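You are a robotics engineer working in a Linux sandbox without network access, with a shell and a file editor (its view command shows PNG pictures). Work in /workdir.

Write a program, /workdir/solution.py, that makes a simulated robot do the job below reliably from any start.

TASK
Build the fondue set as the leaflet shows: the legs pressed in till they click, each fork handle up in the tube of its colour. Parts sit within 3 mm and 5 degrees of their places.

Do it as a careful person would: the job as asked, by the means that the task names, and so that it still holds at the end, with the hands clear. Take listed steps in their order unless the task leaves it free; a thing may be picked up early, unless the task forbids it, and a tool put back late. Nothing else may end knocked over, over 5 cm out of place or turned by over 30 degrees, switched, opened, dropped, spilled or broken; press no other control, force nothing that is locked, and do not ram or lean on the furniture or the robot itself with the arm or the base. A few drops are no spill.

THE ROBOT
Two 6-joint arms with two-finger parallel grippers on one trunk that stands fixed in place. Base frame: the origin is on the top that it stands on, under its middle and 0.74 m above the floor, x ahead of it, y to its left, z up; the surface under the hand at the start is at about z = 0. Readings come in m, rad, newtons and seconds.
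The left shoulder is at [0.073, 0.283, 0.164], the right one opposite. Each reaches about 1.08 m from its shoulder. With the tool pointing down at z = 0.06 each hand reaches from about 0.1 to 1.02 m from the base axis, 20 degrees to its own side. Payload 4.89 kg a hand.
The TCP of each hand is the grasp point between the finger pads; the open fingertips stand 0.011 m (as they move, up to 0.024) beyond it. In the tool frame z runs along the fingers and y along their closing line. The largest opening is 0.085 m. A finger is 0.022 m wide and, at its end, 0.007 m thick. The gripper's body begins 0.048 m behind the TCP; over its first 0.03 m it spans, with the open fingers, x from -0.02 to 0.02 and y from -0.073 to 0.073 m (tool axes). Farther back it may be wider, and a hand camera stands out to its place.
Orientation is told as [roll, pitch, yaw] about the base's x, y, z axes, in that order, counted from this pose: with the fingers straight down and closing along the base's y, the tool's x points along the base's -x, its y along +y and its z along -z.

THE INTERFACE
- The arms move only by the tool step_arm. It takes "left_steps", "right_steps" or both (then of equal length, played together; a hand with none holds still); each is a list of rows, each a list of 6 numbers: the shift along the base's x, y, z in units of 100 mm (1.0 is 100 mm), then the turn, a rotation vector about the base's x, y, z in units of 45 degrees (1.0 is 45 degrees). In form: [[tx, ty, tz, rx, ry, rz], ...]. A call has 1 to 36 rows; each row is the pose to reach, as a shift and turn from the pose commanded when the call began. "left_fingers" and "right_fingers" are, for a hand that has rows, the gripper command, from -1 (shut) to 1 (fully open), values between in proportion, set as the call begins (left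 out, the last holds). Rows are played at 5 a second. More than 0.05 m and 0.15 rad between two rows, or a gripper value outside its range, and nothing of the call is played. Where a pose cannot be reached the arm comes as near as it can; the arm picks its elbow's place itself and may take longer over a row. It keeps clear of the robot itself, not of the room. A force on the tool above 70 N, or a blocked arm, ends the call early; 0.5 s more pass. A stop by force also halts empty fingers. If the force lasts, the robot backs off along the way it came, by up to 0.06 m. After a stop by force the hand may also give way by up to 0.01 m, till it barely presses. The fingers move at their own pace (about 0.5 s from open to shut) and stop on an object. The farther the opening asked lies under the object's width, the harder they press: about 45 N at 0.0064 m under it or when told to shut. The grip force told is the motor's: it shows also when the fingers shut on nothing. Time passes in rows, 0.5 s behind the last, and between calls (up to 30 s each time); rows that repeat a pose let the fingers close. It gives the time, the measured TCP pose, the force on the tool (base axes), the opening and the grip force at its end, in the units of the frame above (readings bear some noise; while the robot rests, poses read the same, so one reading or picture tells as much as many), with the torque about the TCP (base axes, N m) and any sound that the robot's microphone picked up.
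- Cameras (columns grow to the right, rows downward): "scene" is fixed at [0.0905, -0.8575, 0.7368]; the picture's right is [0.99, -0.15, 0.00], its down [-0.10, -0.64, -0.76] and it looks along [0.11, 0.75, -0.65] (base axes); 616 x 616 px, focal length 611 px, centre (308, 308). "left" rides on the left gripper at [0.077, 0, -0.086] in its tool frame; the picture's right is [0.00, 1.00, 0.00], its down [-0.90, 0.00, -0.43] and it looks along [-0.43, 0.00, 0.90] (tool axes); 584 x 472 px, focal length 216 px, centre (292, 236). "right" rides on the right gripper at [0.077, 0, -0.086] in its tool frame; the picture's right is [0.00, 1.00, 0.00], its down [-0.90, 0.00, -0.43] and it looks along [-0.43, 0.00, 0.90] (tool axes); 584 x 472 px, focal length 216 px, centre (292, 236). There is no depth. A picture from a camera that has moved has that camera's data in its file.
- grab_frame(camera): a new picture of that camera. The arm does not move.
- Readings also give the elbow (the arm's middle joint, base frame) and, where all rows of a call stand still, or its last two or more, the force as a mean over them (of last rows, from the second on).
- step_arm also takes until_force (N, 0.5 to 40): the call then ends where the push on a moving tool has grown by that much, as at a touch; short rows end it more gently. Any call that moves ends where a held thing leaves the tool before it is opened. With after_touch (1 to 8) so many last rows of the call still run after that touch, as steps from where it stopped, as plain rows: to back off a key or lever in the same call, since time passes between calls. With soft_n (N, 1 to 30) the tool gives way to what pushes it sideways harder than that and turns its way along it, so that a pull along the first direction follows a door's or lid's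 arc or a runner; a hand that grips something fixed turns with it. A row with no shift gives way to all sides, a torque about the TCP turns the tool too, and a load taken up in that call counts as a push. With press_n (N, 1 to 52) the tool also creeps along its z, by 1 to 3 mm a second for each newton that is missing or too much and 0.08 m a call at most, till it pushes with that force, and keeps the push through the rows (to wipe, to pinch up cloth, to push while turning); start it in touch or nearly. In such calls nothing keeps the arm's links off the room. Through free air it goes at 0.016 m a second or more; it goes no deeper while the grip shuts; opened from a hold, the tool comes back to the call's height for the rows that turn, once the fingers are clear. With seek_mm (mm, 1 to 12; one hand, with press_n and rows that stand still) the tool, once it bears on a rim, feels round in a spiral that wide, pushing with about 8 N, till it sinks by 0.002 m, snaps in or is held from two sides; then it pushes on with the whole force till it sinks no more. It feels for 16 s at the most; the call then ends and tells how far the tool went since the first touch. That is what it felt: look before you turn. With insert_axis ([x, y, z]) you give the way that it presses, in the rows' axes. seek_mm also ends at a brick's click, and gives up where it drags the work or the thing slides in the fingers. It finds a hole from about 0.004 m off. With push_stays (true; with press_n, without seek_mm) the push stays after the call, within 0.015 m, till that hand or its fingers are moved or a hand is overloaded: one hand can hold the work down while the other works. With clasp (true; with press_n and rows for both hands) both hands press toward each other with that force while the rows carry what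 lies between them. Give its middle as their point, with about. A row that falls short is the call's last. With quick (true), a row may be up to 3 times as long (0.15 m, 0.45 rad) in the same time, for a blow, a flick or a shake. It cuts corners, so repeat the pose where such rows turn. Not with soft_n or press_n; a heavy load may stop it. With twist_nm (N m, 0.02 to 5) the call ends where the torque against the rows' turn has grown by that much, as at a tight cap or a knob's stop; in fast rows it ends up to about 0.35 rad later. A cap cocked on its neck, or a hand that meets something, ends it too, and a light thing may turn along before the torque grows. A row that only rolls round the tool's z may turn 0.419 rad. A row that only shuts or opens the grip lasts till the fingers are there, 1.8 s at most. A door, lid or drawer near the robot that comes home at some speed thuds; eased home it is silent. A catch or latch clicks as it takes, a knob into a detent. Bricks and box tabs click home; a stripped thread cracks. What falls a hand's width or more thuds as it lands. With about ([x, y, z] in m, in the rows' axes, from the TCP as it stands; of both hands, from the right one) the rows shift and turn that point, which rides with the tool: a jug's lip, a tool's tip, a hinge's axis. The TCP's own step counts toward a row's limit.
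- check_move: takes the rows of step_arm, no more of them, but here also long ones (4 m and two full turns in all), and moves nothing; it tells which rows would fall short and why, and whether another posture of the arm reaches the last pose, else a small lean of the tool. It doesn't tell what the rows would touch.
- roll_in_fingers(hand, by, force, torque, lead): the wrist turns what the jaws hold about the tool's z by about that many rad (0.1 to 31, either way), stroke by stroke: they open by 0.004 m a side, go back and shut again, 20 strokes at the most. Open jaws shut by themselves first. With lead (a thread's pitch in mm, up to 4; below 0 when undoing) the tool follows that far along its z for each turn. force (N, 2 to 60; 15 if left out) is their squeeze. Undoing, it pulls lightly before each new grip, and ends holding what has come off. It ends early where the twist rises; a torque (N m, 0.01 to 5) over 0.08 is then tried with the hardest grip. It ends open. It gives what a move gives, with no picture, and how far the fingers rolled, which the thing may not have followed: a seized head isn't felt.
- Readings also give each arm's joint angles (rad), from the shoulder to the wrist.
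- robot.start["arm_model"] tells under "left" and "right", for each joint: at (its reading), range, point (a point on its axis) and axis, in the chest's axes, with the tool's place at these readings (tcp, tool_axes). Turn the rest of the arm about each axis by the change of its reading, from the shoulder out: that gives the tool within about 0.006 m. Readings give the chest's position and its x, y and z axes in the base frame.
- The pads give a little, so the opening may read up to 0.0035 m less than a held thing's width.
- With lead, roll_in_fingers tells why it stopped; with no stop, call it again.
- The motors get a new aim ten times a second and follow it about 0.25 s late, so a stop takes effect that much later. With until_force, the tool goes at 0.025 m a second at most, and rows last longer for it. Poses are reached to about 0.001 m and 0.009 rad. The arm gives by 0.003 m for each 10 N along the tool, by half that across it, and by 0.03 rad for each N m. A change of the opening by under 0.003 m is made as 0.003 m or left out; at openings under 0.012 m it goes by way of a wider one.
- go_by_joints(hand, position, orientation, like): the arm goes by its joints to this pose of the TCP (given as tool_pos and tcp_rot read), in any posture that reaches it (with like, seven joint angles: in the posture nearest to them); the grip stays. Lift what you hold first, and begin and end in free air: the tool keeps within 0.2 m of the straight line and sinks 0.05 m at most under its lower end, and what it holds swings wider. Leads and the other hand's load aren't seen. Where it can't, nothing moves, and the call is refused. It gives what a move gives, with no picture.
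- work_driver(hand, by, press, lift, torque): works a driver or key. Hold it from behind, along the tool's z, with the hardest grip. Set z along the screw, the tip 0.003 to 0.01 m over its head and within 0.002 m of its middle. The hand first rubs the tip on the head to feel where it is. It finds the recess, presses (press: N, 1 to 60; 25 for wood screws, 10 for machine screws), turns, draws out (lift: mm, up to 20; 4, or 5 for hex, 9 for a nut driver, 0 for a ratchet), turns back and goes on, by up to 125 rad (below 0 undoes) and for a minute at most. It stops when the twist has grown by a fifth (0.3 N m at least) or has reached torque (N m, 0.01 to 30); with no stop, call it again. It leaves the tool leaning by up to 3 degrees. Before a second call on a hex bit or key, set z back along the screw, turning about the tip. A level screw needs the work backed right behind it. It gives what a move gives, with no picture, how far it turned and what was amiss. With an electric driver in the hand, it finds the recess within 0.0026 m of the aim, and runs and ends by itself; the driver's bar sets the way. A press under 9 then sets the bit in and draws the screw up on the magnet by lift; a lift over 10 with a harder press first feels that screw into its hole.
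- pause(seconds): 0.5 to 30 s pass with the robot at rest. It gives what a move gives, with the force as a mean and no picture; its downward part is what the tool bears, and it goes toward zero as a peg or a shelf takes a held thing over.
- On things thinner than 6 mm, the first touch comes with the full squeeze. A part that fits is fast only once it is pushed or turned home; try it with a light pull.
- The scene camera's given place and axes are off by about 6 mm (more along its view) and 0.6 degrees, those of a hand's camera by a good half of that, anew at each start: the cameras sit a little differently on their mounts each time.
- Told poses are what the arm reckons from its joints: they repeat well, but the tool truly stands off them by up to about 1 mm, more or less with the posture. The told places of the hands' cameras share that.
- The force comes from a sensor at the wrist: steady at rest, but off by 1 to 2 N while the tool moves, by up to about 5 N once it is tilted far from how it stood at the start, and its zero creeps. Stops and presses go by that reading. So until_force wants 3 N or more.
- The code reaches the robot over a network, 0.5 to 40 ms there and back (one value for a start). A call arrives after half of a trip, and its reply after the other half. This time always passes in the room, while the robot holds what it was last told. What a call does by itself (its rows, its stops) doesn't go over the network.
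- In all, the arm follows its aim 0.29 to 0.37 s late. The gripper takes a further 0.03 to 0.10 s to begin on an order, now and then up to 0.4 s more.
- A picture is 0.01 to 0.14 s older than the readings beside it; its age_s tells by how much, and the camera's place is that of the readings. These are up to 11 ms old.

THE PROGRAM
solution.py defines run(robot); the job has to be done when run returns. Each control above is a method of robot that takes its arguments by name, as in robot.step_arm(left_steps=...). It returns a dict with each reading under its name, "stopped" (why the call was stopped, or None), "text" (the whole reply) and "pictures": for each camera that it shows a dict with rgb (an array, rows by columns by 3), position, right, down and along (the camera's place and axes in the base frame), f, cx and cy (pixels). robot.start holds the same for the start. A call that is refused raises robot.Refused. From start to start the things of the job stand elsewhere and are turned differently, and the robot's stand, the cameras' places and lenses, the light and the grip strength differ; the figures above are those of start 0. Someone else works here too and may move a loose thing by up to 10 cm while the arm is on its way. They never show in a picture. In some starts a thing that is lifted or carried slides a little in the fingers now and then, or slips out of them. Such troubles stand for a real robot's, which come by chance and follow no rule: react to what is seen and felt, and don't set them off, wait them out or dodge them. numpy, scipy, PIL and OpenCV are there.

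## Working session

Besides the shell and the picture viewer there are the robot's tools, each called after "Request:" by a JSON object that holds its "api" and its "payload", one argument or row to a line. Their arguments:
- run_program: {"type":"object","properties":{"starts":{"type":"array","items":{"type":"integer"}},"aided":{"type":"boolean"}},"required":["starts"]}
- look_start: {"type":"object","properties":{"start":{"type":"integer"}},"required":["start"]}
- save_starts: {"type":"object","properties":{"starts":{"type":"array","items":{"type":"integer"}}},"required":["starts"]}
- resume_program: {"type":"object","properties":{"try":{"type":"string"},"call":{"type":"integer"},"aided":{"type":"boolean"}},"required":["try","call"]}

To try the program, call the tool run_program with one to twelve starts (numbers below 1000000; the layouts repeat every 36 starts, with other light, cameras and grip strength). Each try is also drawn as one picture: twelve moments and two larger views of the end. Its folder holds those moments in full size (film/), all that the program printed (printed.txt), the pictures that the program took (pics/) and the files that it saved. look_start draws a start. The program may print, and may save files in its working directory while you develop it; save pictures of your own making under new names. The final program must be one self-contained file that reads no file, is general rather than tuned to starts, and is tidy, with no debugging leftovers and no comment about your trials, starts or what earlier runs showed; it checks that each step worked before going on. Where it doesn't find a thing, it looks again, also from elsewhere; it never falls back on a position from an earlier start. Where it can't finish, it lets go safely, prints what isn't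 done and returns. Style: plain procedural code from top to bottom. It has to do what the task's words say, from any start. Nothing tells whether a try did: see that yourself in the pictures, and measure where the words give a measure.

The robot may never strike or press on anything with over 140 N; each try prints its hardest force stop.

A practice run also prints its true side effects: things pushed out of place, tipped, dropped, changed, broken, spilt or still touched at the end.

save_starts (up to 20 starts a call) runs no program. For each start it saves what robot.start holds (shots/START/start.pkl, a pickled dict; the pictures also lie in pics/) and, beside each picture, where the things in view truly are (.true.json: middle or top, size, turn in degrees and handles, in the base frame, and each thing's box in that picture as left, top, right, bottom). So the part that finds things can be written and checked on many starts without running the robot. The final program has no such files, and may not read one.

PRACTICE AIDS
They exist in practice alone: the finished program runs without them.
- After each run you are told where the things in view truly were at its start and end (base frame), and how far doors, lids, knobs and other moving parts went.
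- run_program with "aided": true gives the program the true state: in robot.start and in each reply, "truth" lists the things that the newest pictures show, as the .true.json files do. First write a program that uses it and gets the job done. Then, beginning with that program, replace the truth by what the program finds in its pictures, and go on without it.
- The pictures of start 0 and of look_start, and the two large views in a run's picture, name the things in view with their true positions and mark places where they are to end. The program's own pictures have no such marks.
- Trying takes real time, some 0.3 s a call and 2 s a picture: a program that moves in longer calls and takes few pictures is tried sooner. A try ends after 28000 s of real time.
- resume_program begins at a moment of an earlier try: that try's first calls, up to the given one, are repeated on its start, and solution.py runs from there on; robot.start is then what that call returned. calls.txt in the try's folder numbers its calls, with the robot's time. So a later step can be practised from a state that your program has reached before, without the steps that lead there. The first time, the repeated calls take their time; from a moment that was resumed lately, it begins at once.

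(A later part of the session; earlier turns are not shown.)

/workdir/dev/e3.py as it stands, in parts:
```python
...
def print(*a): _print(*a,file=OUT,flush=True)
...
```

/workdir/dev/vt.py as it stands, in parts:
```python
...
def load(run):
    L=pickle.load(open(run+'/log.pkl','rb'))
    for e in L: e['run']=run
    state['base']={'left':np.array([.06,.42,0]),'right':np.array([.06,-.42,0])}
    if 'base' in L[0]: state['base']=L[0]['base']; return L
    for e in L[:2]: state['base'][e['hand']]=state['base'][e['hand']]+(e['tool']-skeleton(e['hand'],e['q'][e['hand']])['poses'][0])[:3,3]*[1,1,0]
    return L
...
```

View /tmp/g.jpg

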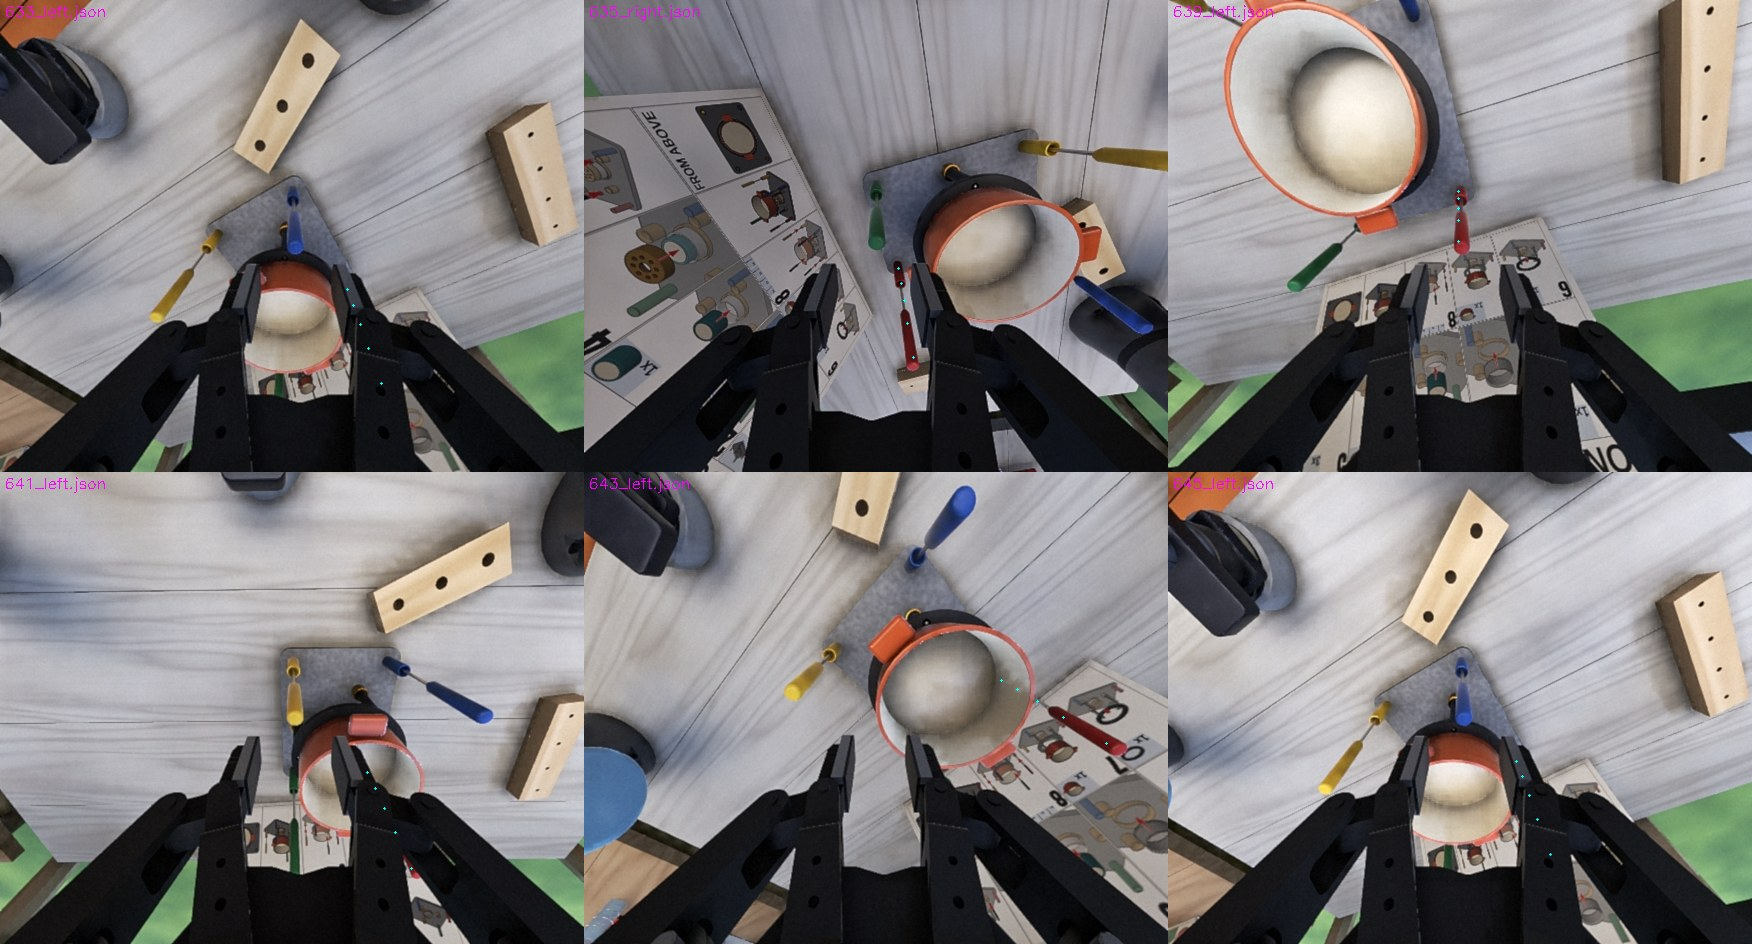

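View /tmp/f.jpg

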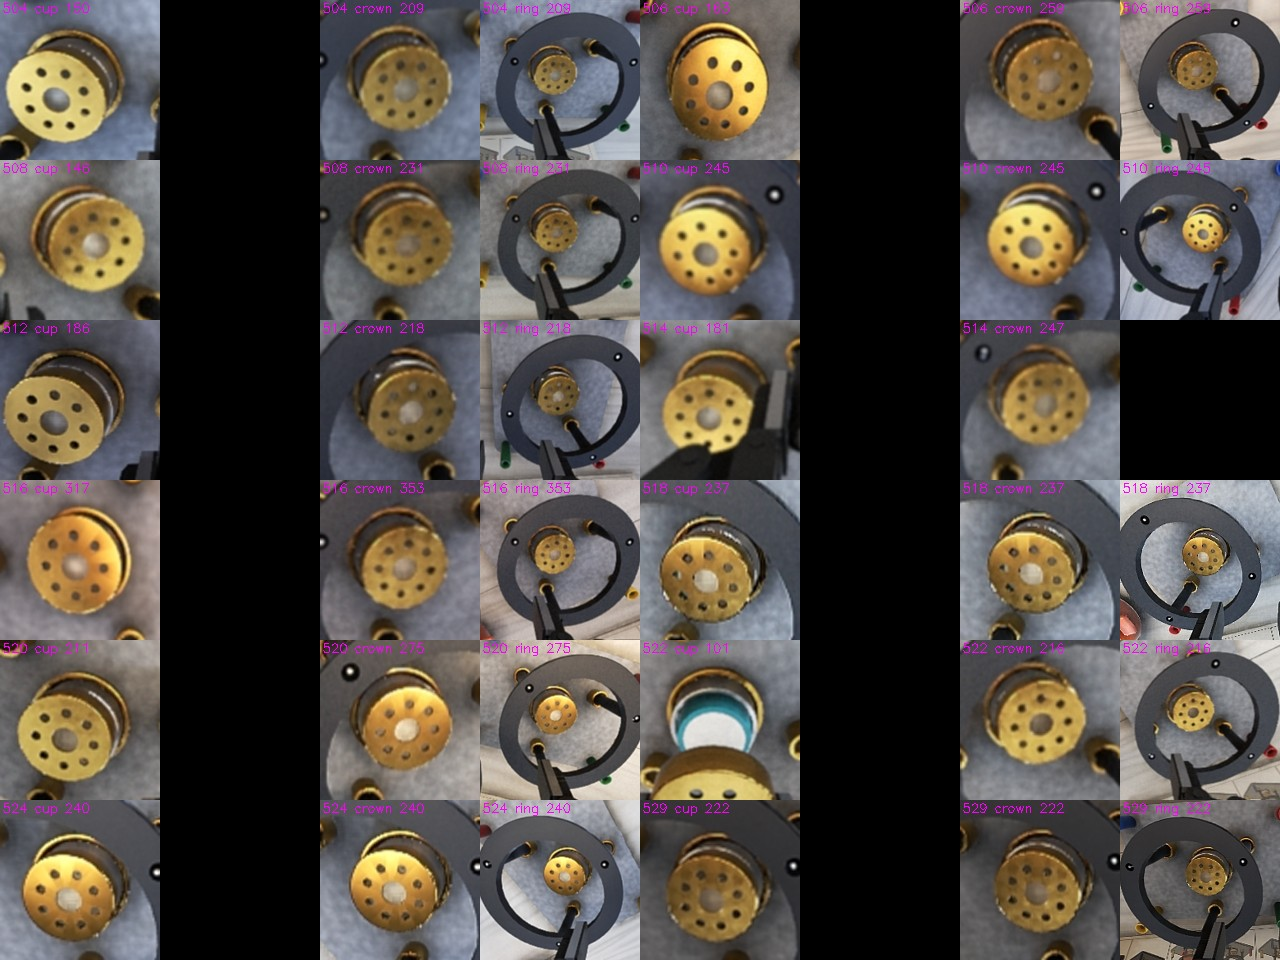

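```bash
cd /workdir && cat > /tmp/sheet.py <<'EOF'
import sys,glob,cv2,numpy as np
s,a,b=sys.argv[1],int(sys.argv[2]),int(sys.argv[3]); out=sys.argv[4]
run=sorted(glob.glob(f'/workdir/runs/*_start{s}'))[-1]
fs=[f for f in sorted(glob.glob(run+'/pics/*_[lr]*.png')) if a<=int(f.split('/')[-1].split('_')[0])<=b]
n=48
if len(fs)>n: fs=[fs[int(i)] for i in np.linspace(0,len(fs)-1,n)]
ims=[]
for f in fs:
    im=cv2.resize(cv2.imread(f)[:400,60:524],(200,172),interpolation=cv2.INTER_AREA); cv2.putText(im,f.split('/')[-1][:5],(2,12),0,.42,(255,0,255),1); ims.append(im)
while len(ims)%8: ims.append(ims[0]*0)
cv2.imwrite(out,np.vstack([np.hstack(ims[i:i+8]) for i in range(0,len(ims),8)]),[1,85])
EOF
python3 /tmp/sheet.py 516 15 355 /tmp/a.jpg; python3 /tmp/sheet.py 520 15 280 /tmp/b.jpg; for d in runs/044_* runs/045_*; do echo $d $(awk '{print $4}' $d/calls.txt | sort | uniq -c | tr '\n' ' ') scene=$(ls $d/pics/*scene.png | wc -l); done
```

```text
runs/044_start30 197 grab_frame 418 step_arm scene=1
runs/044_start31 131 grab_frame 325 step_arm scene=1
runs/044_start32 142 grab_frame 313 step_arm scene=1
runs/044_start33 133 grab_frame 300 step_arm scene=1
runs/044_start34 195 grab_frame 404 step_arm scene=1
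runs/044_start35 209 grab_frame 435 step_arm scene=1
runs/045_start504 97 grab_frame 223 step_arm scene=1
runs/045_start506 225 grab_frame 474 step_arm scene=1
runs/045_start508 201 grab_frame 411 step_arm scene=1
runs/045_start510 161 grab_frame 368 step_arm scene=1
runs/045_start512 186 grab_frame 407 step_arm scene=1
runs/045_start514 209 grab_frame 433 step_arm scene=1
runs/045_start516 200 grab_frame 455 step_arm scene=1
runs/045_start518 133 grab_frame 293 step_arm scene=1
runs/045_start520 220 grab_frame 471 step_arm scene=1
runs/045_start522 186 grab_frame 396 step_arm scene=1
runs/045_start524 169 grab_frame 377 step_arm scene=1
runs/045_start529 161 grab_frame 340 step_arm scene=1
```

View /tmp/a.jpg

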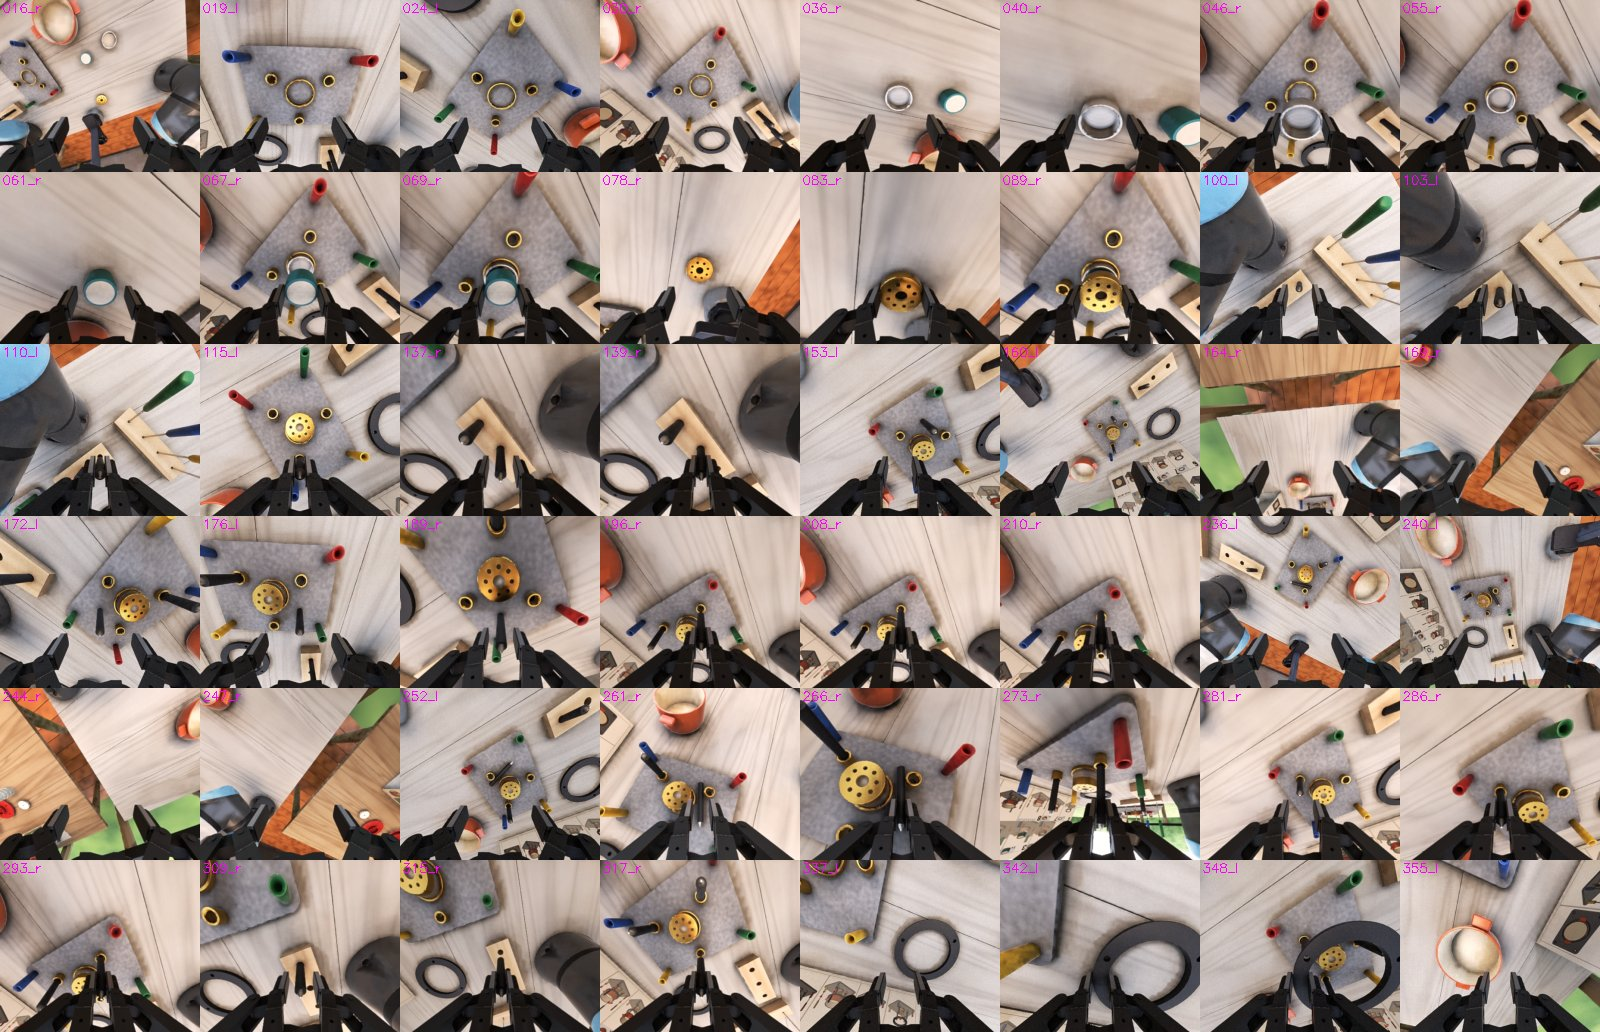

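View /tmp/b.jpg

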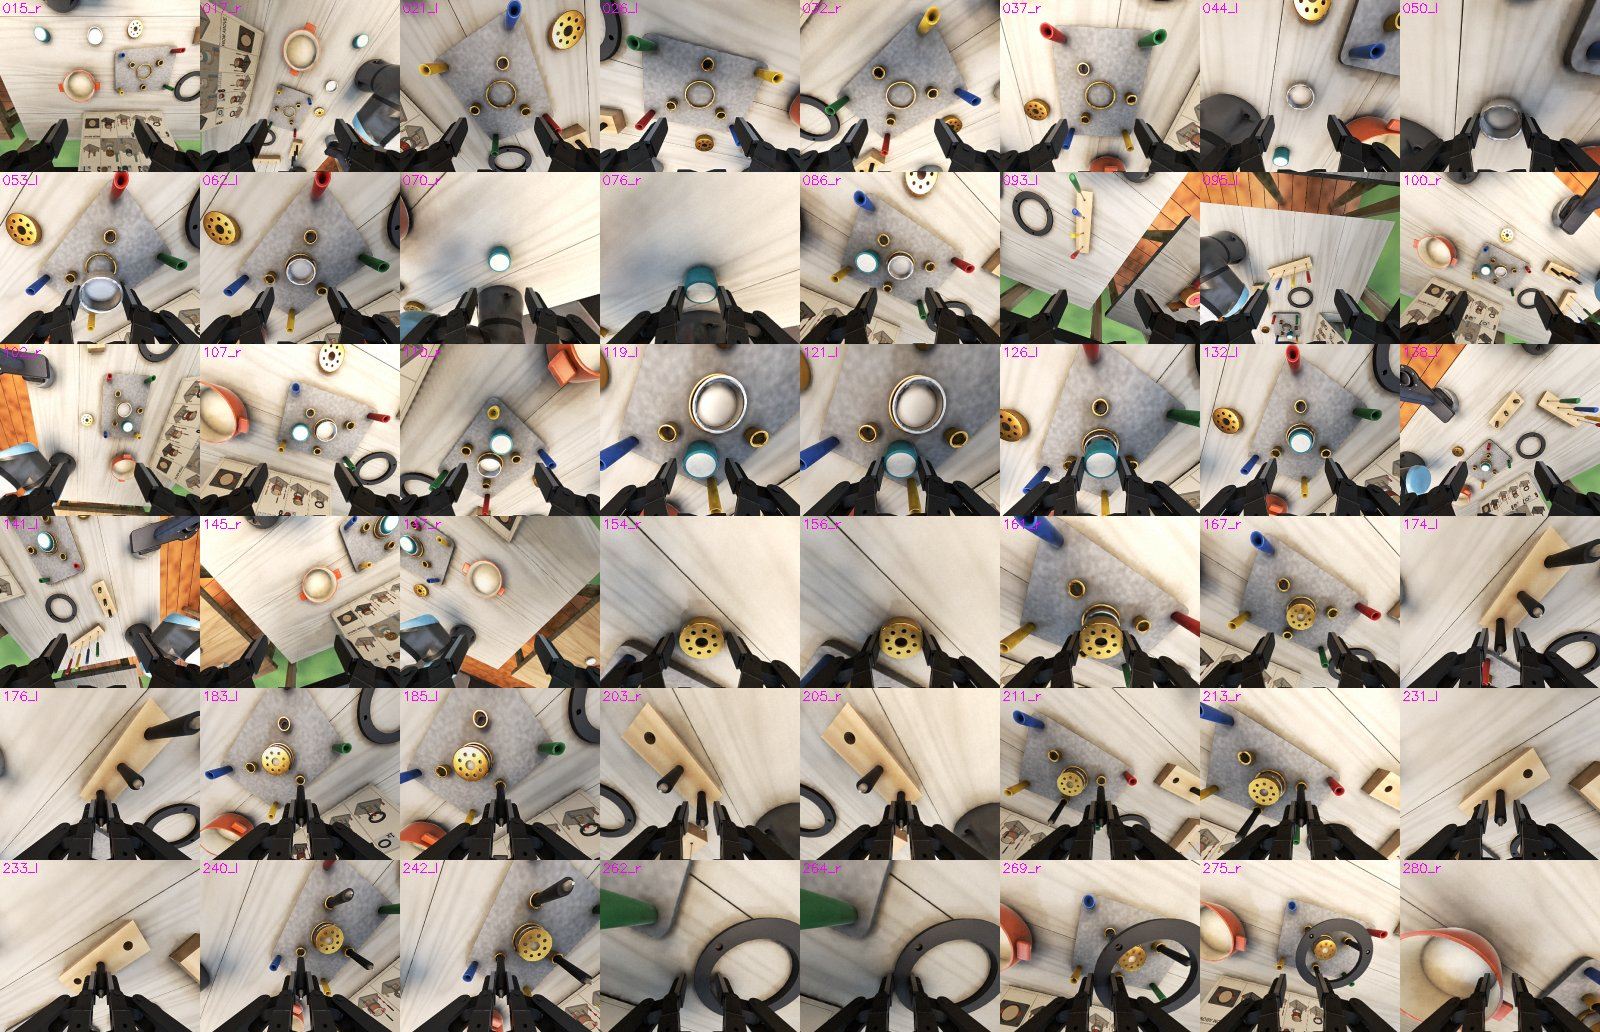

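```bash
cd /workdir && grep -n "def survey" -A32 solution.py | cut -c1-130 | head -60; python3 - <<'EOF'
import glob,json
for d in sorted(glob.glob('/workdir/runs/04[45]_start*')):
    hi=[]
    for j in sorted(glob.glob(d+'/pics/*_[lr]*.json')):
        p=json.load(open(j)); n=int(j.split('/')[-1].split('_')[0])
        if p['position'][2]>.42 and n>20: hi.append(n)
    g=[]
    for n in hi:
        if g and n-g[-1][-1]<=8: g[-1].append(n)
        else: g.append([n])
    print(d.split('/')[-1],[(x[0],x[-1],len(x)) for x in g])
EOF
```

```text
1538:def survey(wanted):
1539-    """Looks for the board and the loose parts, from more spots till the wanted ones are found."""
1540-    views, state["lost"] = [], False
1541-    draw_back()
1542-    for swing, reach, height in ((None, 0.3, 0.36), (0.0, 0.45, 0.33), (0.6, 0.28, 0.28), (-0.5, 0.28, 0.28)):
1543-        for hand in HANDS:
1544-            views += look_round(hand, posture_now(hand)[0] if swing is None else swing, reach, [height] * 3)
1545-        if views and state["slipped"] and "leaflet" not in state["where"]:
1546-            find_leaflet(views)
1547-        for name in find_things(views) if views else []:
1548-            if name in wanted and kind_of(name) in state["slipped"]:
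1549-                trace_fallen(name, views)
1550-        if all(name in state["where"] for name in wanted):
1551-            break
1552-
1553-
1554-def calibrate(hand):
1555-    """Learns how the camera sits on the hand, from views of the board; tells whether that worked."""
1556-    board = state["where"]["board"]
1557-    for higher in (0.0, 0.08):
1558-        views = [without_parts(view) for view in look_closely(hand, board[:3, 3], higher)]
1559-        if len(views) >= 2:
1560-            pose = fit(views, OUTLINES["board"], board, [0.005, 0.005, 0, 0, 0, 0.03],
1561-                       reaches=(10, 8, 6, 4, 3, 2, 1.5, 1.5), mount_slack=0.003)
1562-            if rating(views, "board", pose, np.zeros((1, 3))) > 0.4:
1563-                set_board(pose)
1564-                state["calibrated"].add(hand)
1565-                return True
1566-            state["mount"][hand] = np.eye(4)
1567-    return False
1568-
1569-
1570-def calibrate_hands():
044_start30 [(229, 240, 6)]
044_start31 [(102, 114, 6)]
044_start32 [(231, 242, 6)]
044_start33 []
044_start34 []
044_start35 [(96, 108, 6)]
045_start504 []
045_start506 [(222, 233, 6)]
045_start508 [(201, 212, 6)]
045_start510 [(57, 69, 6)]
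045_start512 [(503, 514, 6), (540, 550, 6)]
045_start514 [(209, 220, 6)]
045_start516 [(157, 169, 6), (236, 247, 6)]
045_start518 [(53, 65, 6)]
045_start520 [(91, 102, 6), (136, 147, 6)]
045_start522 []
045_start524 [(53, 65, 6)]
045_start529 [(241, 252, 6)]
```

```bash
cd /workdir && cat > /tmp/ev.py <<'EOF'
import sys,glob,cv2,numpy as np
ev=[(30,229,240),(31,102,114),(32,231,242),(35,96,108),(506,222,233),(508,201,212),(510,57,69),(512,503,514),(512,540,550),(514,209,220),(516,236,247),(518,53,65),(524,53,65),(529,241,252)]
rows=[]
for s,a,b in ev:
    run=sorted(glob.glob(f'/workdir/runs/04[45]_start{s}'))[-1]
    fs=[(int(f.split('/')[-1].split('_')[0]),f) for f in sorted(glob.glob(run+'/pics/*_[lr]*.png'))]
    pick=[f for n,f in fs if n<a][-4:]+[f for n,f in fs if n>b][:4]
    ims=[]
    for f in pick:
        im=cv2.resize(cv2.imread(f)[:400,60:524],(200,172),interpolation=cv2.INTER_AREA); cv2.putText(im,f"{s} "+f.split('/')[-1][:5],(2,12),0,.42,(255,0,255),1); ims.append(im)
    rows.append(np.hstack(ims))
cv2.imwrite('/tmp/a.jpg',np.vstack(rows[:7]),[1,85]); cv2.imwrite('/tmp/b.jpg',np.vstack(rows[7:]),[1,85])
EOF
python3 /tmp/ev.py
```

```text
(no output)
```

View /tmp/a.jpg

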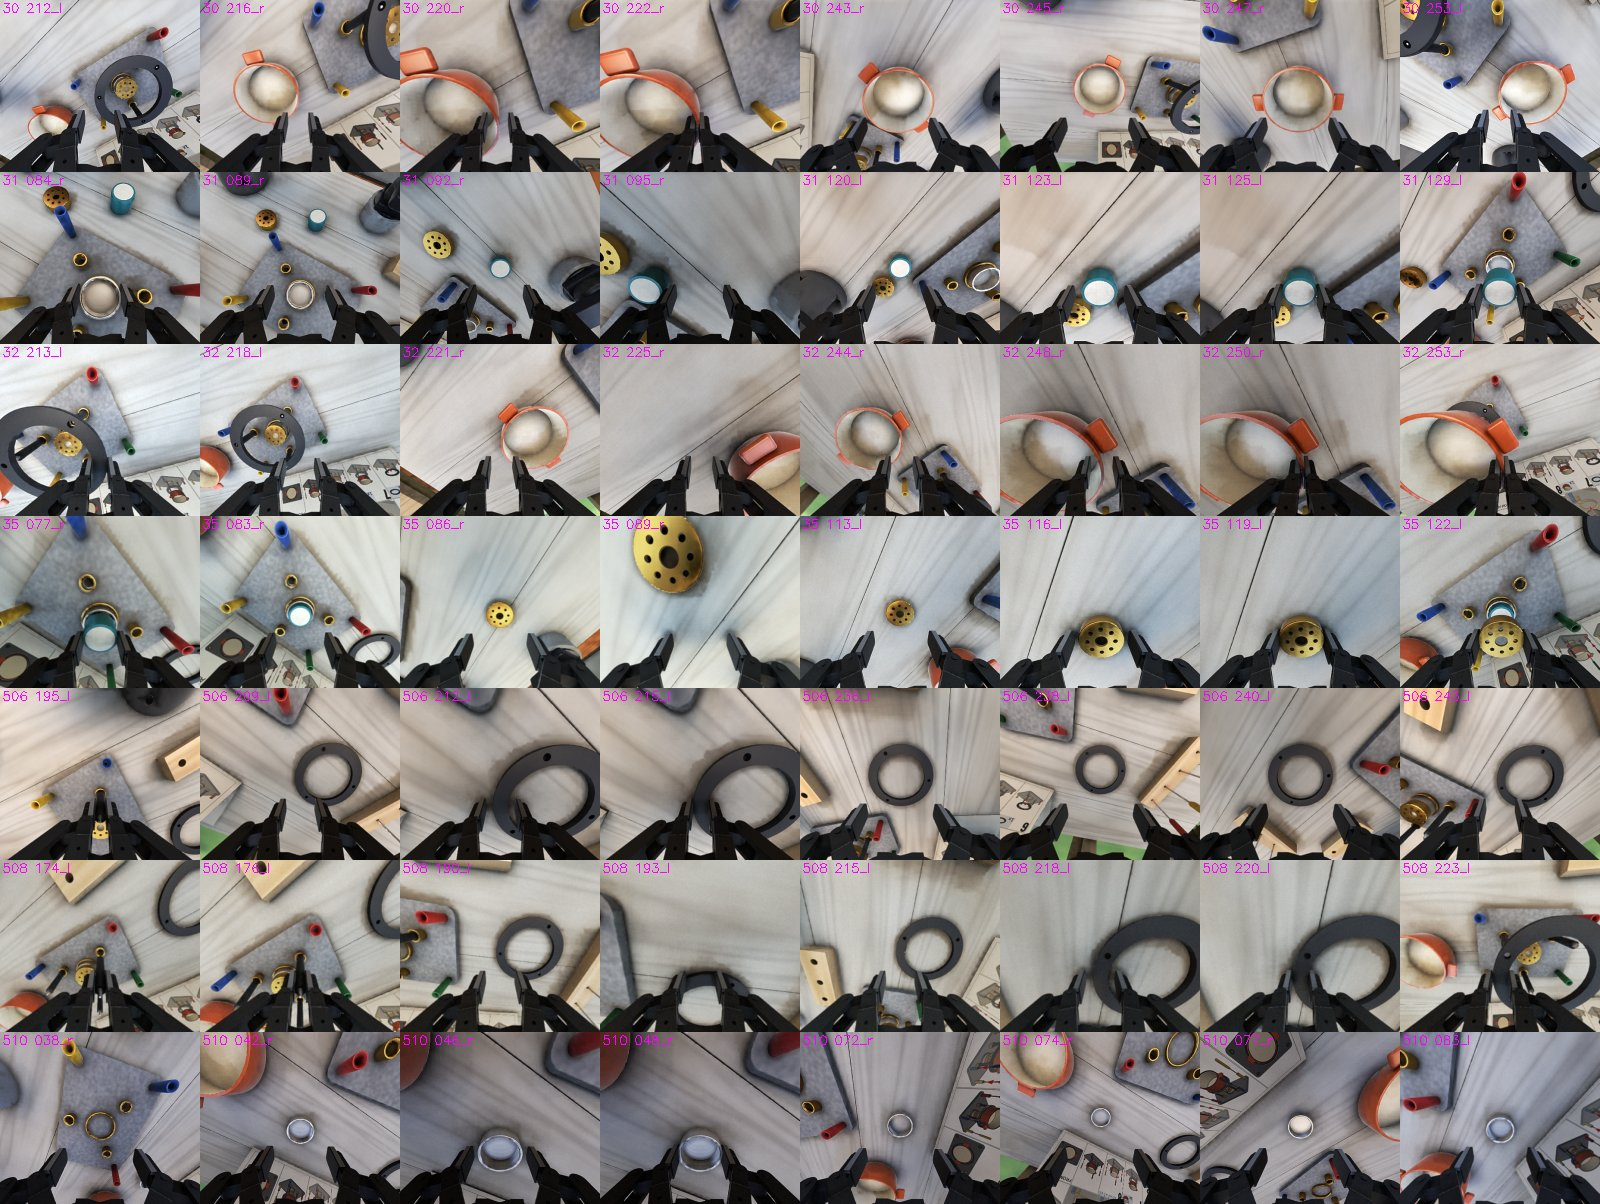

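View /tmp/b.jpg

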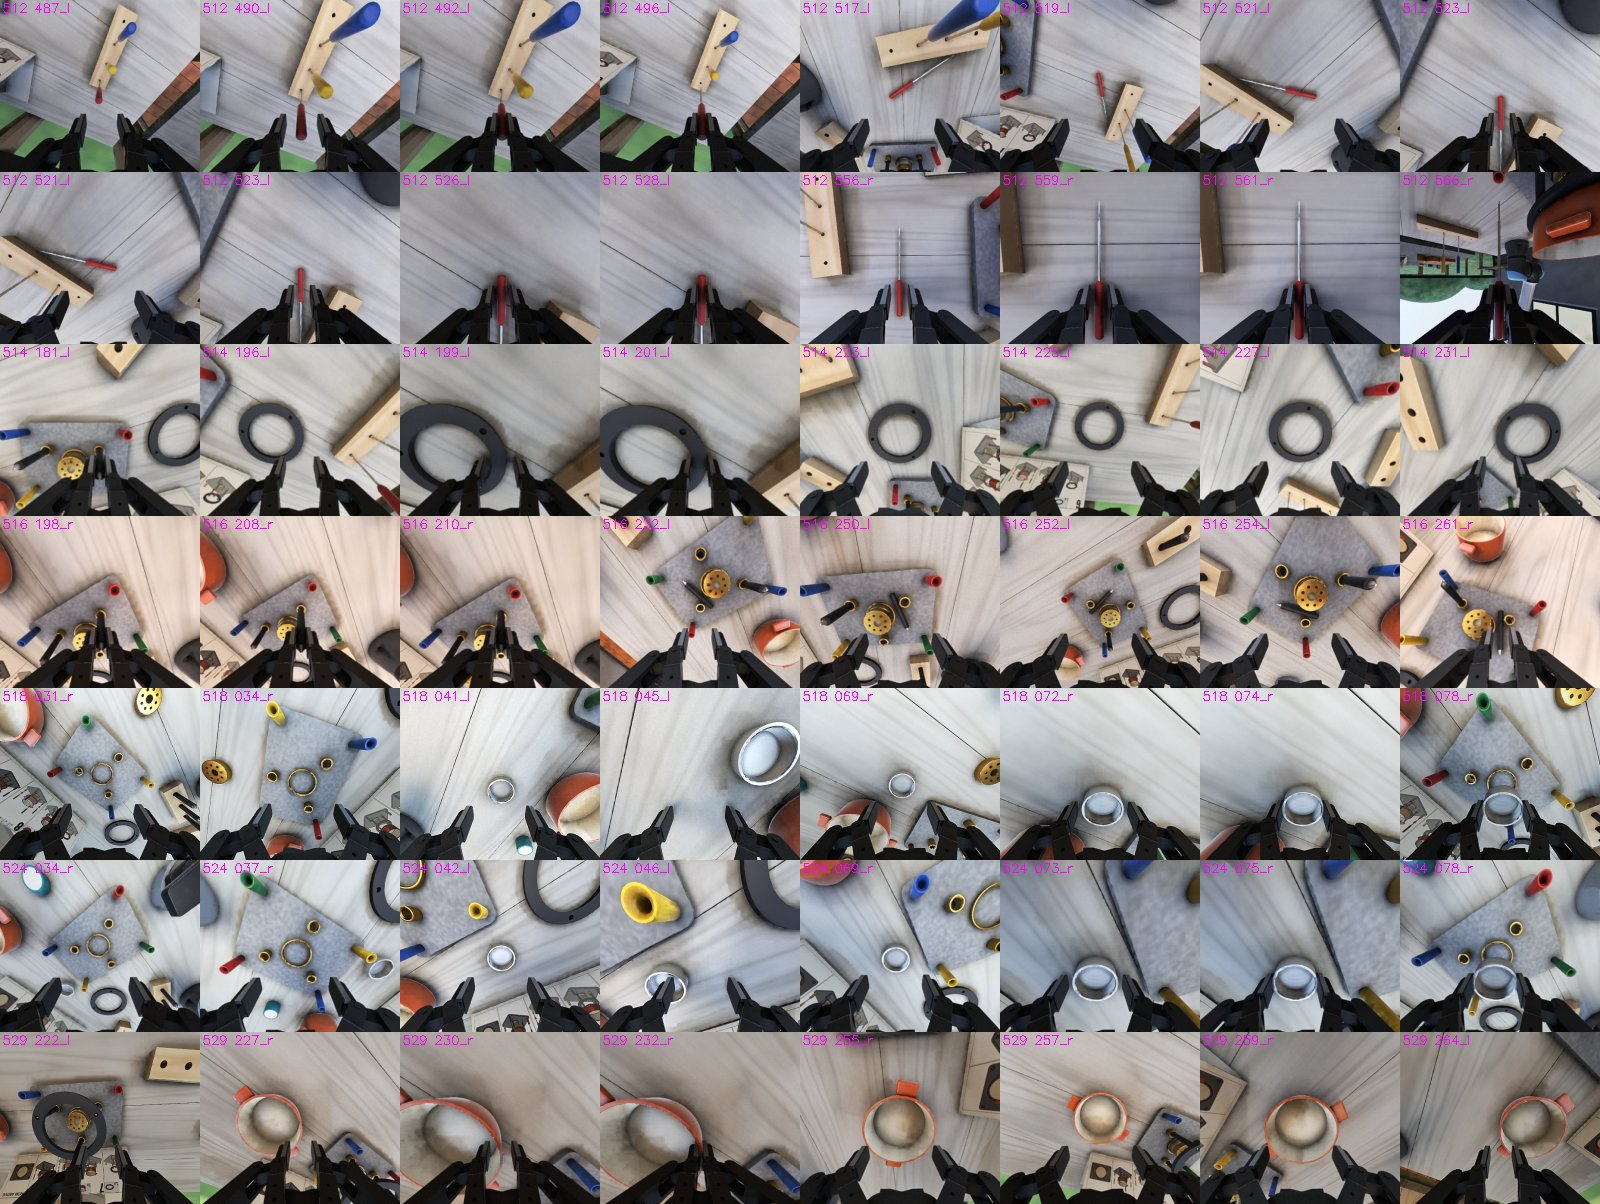

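```bash
cd /workdir && python3 - <<'EOF'
import glob,cv2,numpy as np
def sheet(s,a,b,out,cols=6):
    run=sorted(glob.glob(f'/workdir/runs/04[45]_start{s}'))[-1]
    fs=[f for f in sorted(glob.glob(run+'/pics/*_[lr]*.png')) if a<=int(f.split('/')[-1].split('_')[0])<=b]
    ims=[]
    for f in fs:
        im=cv2.resize(cv2.imread(f)[130:400,172:412],(288,324),interpolation=cv2.INTER_CUBIC); cv2.putText(im,f"{s} "+f.split('/')[-1][:5],(2,12),0,.42,(255,0,255),1); ims.append(im)
    while len(ims)%cols: ims.append(ims[0]*0)
    cv2.imwrite(out,np.vstack([np.hstack(ims[i:i+cols]) for i in range(0,len(ims),cols)]),[1,88]); print([f.split('/')[-1][:5] for f in fs])
sheet(516,180,234,'/tmp/a.jpg'); sheet(31,38,90,'/tmp/b.jpg')
EOF
sed -n 165,225p runs/045_start516/calls.txt | awk '{printf "%s:%s%s ",$1,$2,substr($4,1,1)}'; echo; grep -n "^def " solution.py | sed -n '95,160p' | cut -c1-110
```

```text
['186_r', '189_r', '191_r', '196_r', '198_r', '208_r', '210_r', '232_l']
['060_l', '063_l', '072_r', '076_r', '078_r', '081_r', '084_r', '089_r']
165:401.9s 166:401.9g 167:403.3s 168:405.3s 169:422.6s 170:423.5s 171:424.6s 172:426.3s 173:427.5s 174:427.5g 175:430.2s 176:430.2g 177:431.5s 178:433.8s 179:444.1s 180:445.0s 181:446.3s 182:448.0s 183:449.4s 184:451.1s 185:453.0s 186:454.3s 187:455.6s 188:456.9s 189:457.8s 190:459.5s 191:461.2s 192:464.8s 193:468.1s 194:472.6s 195:477.1s 196:477.1g 197:479.4s 198:480.8s 199:482.5s 200:482.5g 201:486.7s 202:486.7g 203:491.0s 204:491.0g 205:495.1s 206:495.1g 207:499.3s 208:499.3g 209:503.6s 210:503.6g 211:537.1s 212:537.1g 213:544.0s 214:544.0g 215:550.9s 216:550.9g 217:556.3s 218:565.5s 219:578.0s 220:597.5s 221:597.5g 222:598.5s 223:602.2s 224:602.2g 225:604.0s 
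964:def settle_fallen(name, views, pose):
979:def find_board(views):
999:def doubt(name, pose):
1004:def find_part(name, views, taken):
1026:def is_possible(name, pose):
1035:def on_side(kind, level):
1041:def aslant(foot):
1048:def landings_of(name):
1066:def find_fallen(name, views):
1079:def set_board(pose):
1084:def forget(name):
1090:def push_back(blocks):
1097:def find_leaflet(views):
1105:def dropped_into_place(name, views):
1113:def find_things(views):
1144:def without_parts(view, board=None, load=None):
1151:def score_of(view, outline, pose):
1155:def upright(pose, pivot=0.0):
1160:def in_rack(name):
1167:def stance(name, pose):
1174:def locate(name, views, guess, span=0.014, any_turn=False):
1204:def locate_top(name, view, guess):
1216:def locate_board(view, load=None):
1228:def held_pose(name, view, tool, in_tool):
1262:def tool_on(kind, yaw, tilt):
1271:def grasps_on(kind):
1288:def side_grasp(kind, along, angle):
1294:def side_grasps(kind, stays_lying):
1306:def width_at(name, grasp):
1312:def drawn_out(name, tool):
1329:def tumbled_grasps(kind, pose, target):
1342:def same_looking(kind):
1348:def pose_costs(hand, poses, lift, gap, load, touching):
1362:def best_release(hand, name, in_tool, target):
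1371:def view_costs(name, hand, tools):
1384:def opening_for(name):
1389:def choose_grasp(name, target):
1424:def resting_pose(kind, quarters):
1430:def has_way_on(name, spot):
1439:def choose_stopover(name):
1460:def vantage(hand, swing, reach, height, sixth):
1467:def look_round(hand, swing, reach, heights):
1476:def can_swing_over(hand, spot):
1481:def look_closely(hand, spot, higher=0.0):
1489:def note_landed(name, pose):
1503:def inspect_fallen(name, guess):
1518:def trace_fallen(name, views):
1531:def draw_back():
1538:def survey(wanted):
1554:def calibrate(hand):
1570:def calibrate_hands():
1588:def place_of(name):
1595:def target_of(name):
1601:def note_aboard(name, pose):
1606:def holding(hand):
1610:def let_go(name, hand):
1616:def lose(name, hand):
1626:def note_missing(name, hand):
1635:def between_pads(in_tool):
1642:def grip(name, hand, grasp, view):
1682:def lift_out(name, hand):
1707:def carry(name, hand, in_tool, target):
1716:def lower(name, hand, release):
1727:def meets_wall(hand):
1737:def set_down(name, hand, in_tool, spot):
1748:def put(name, hand, in_tool):
```

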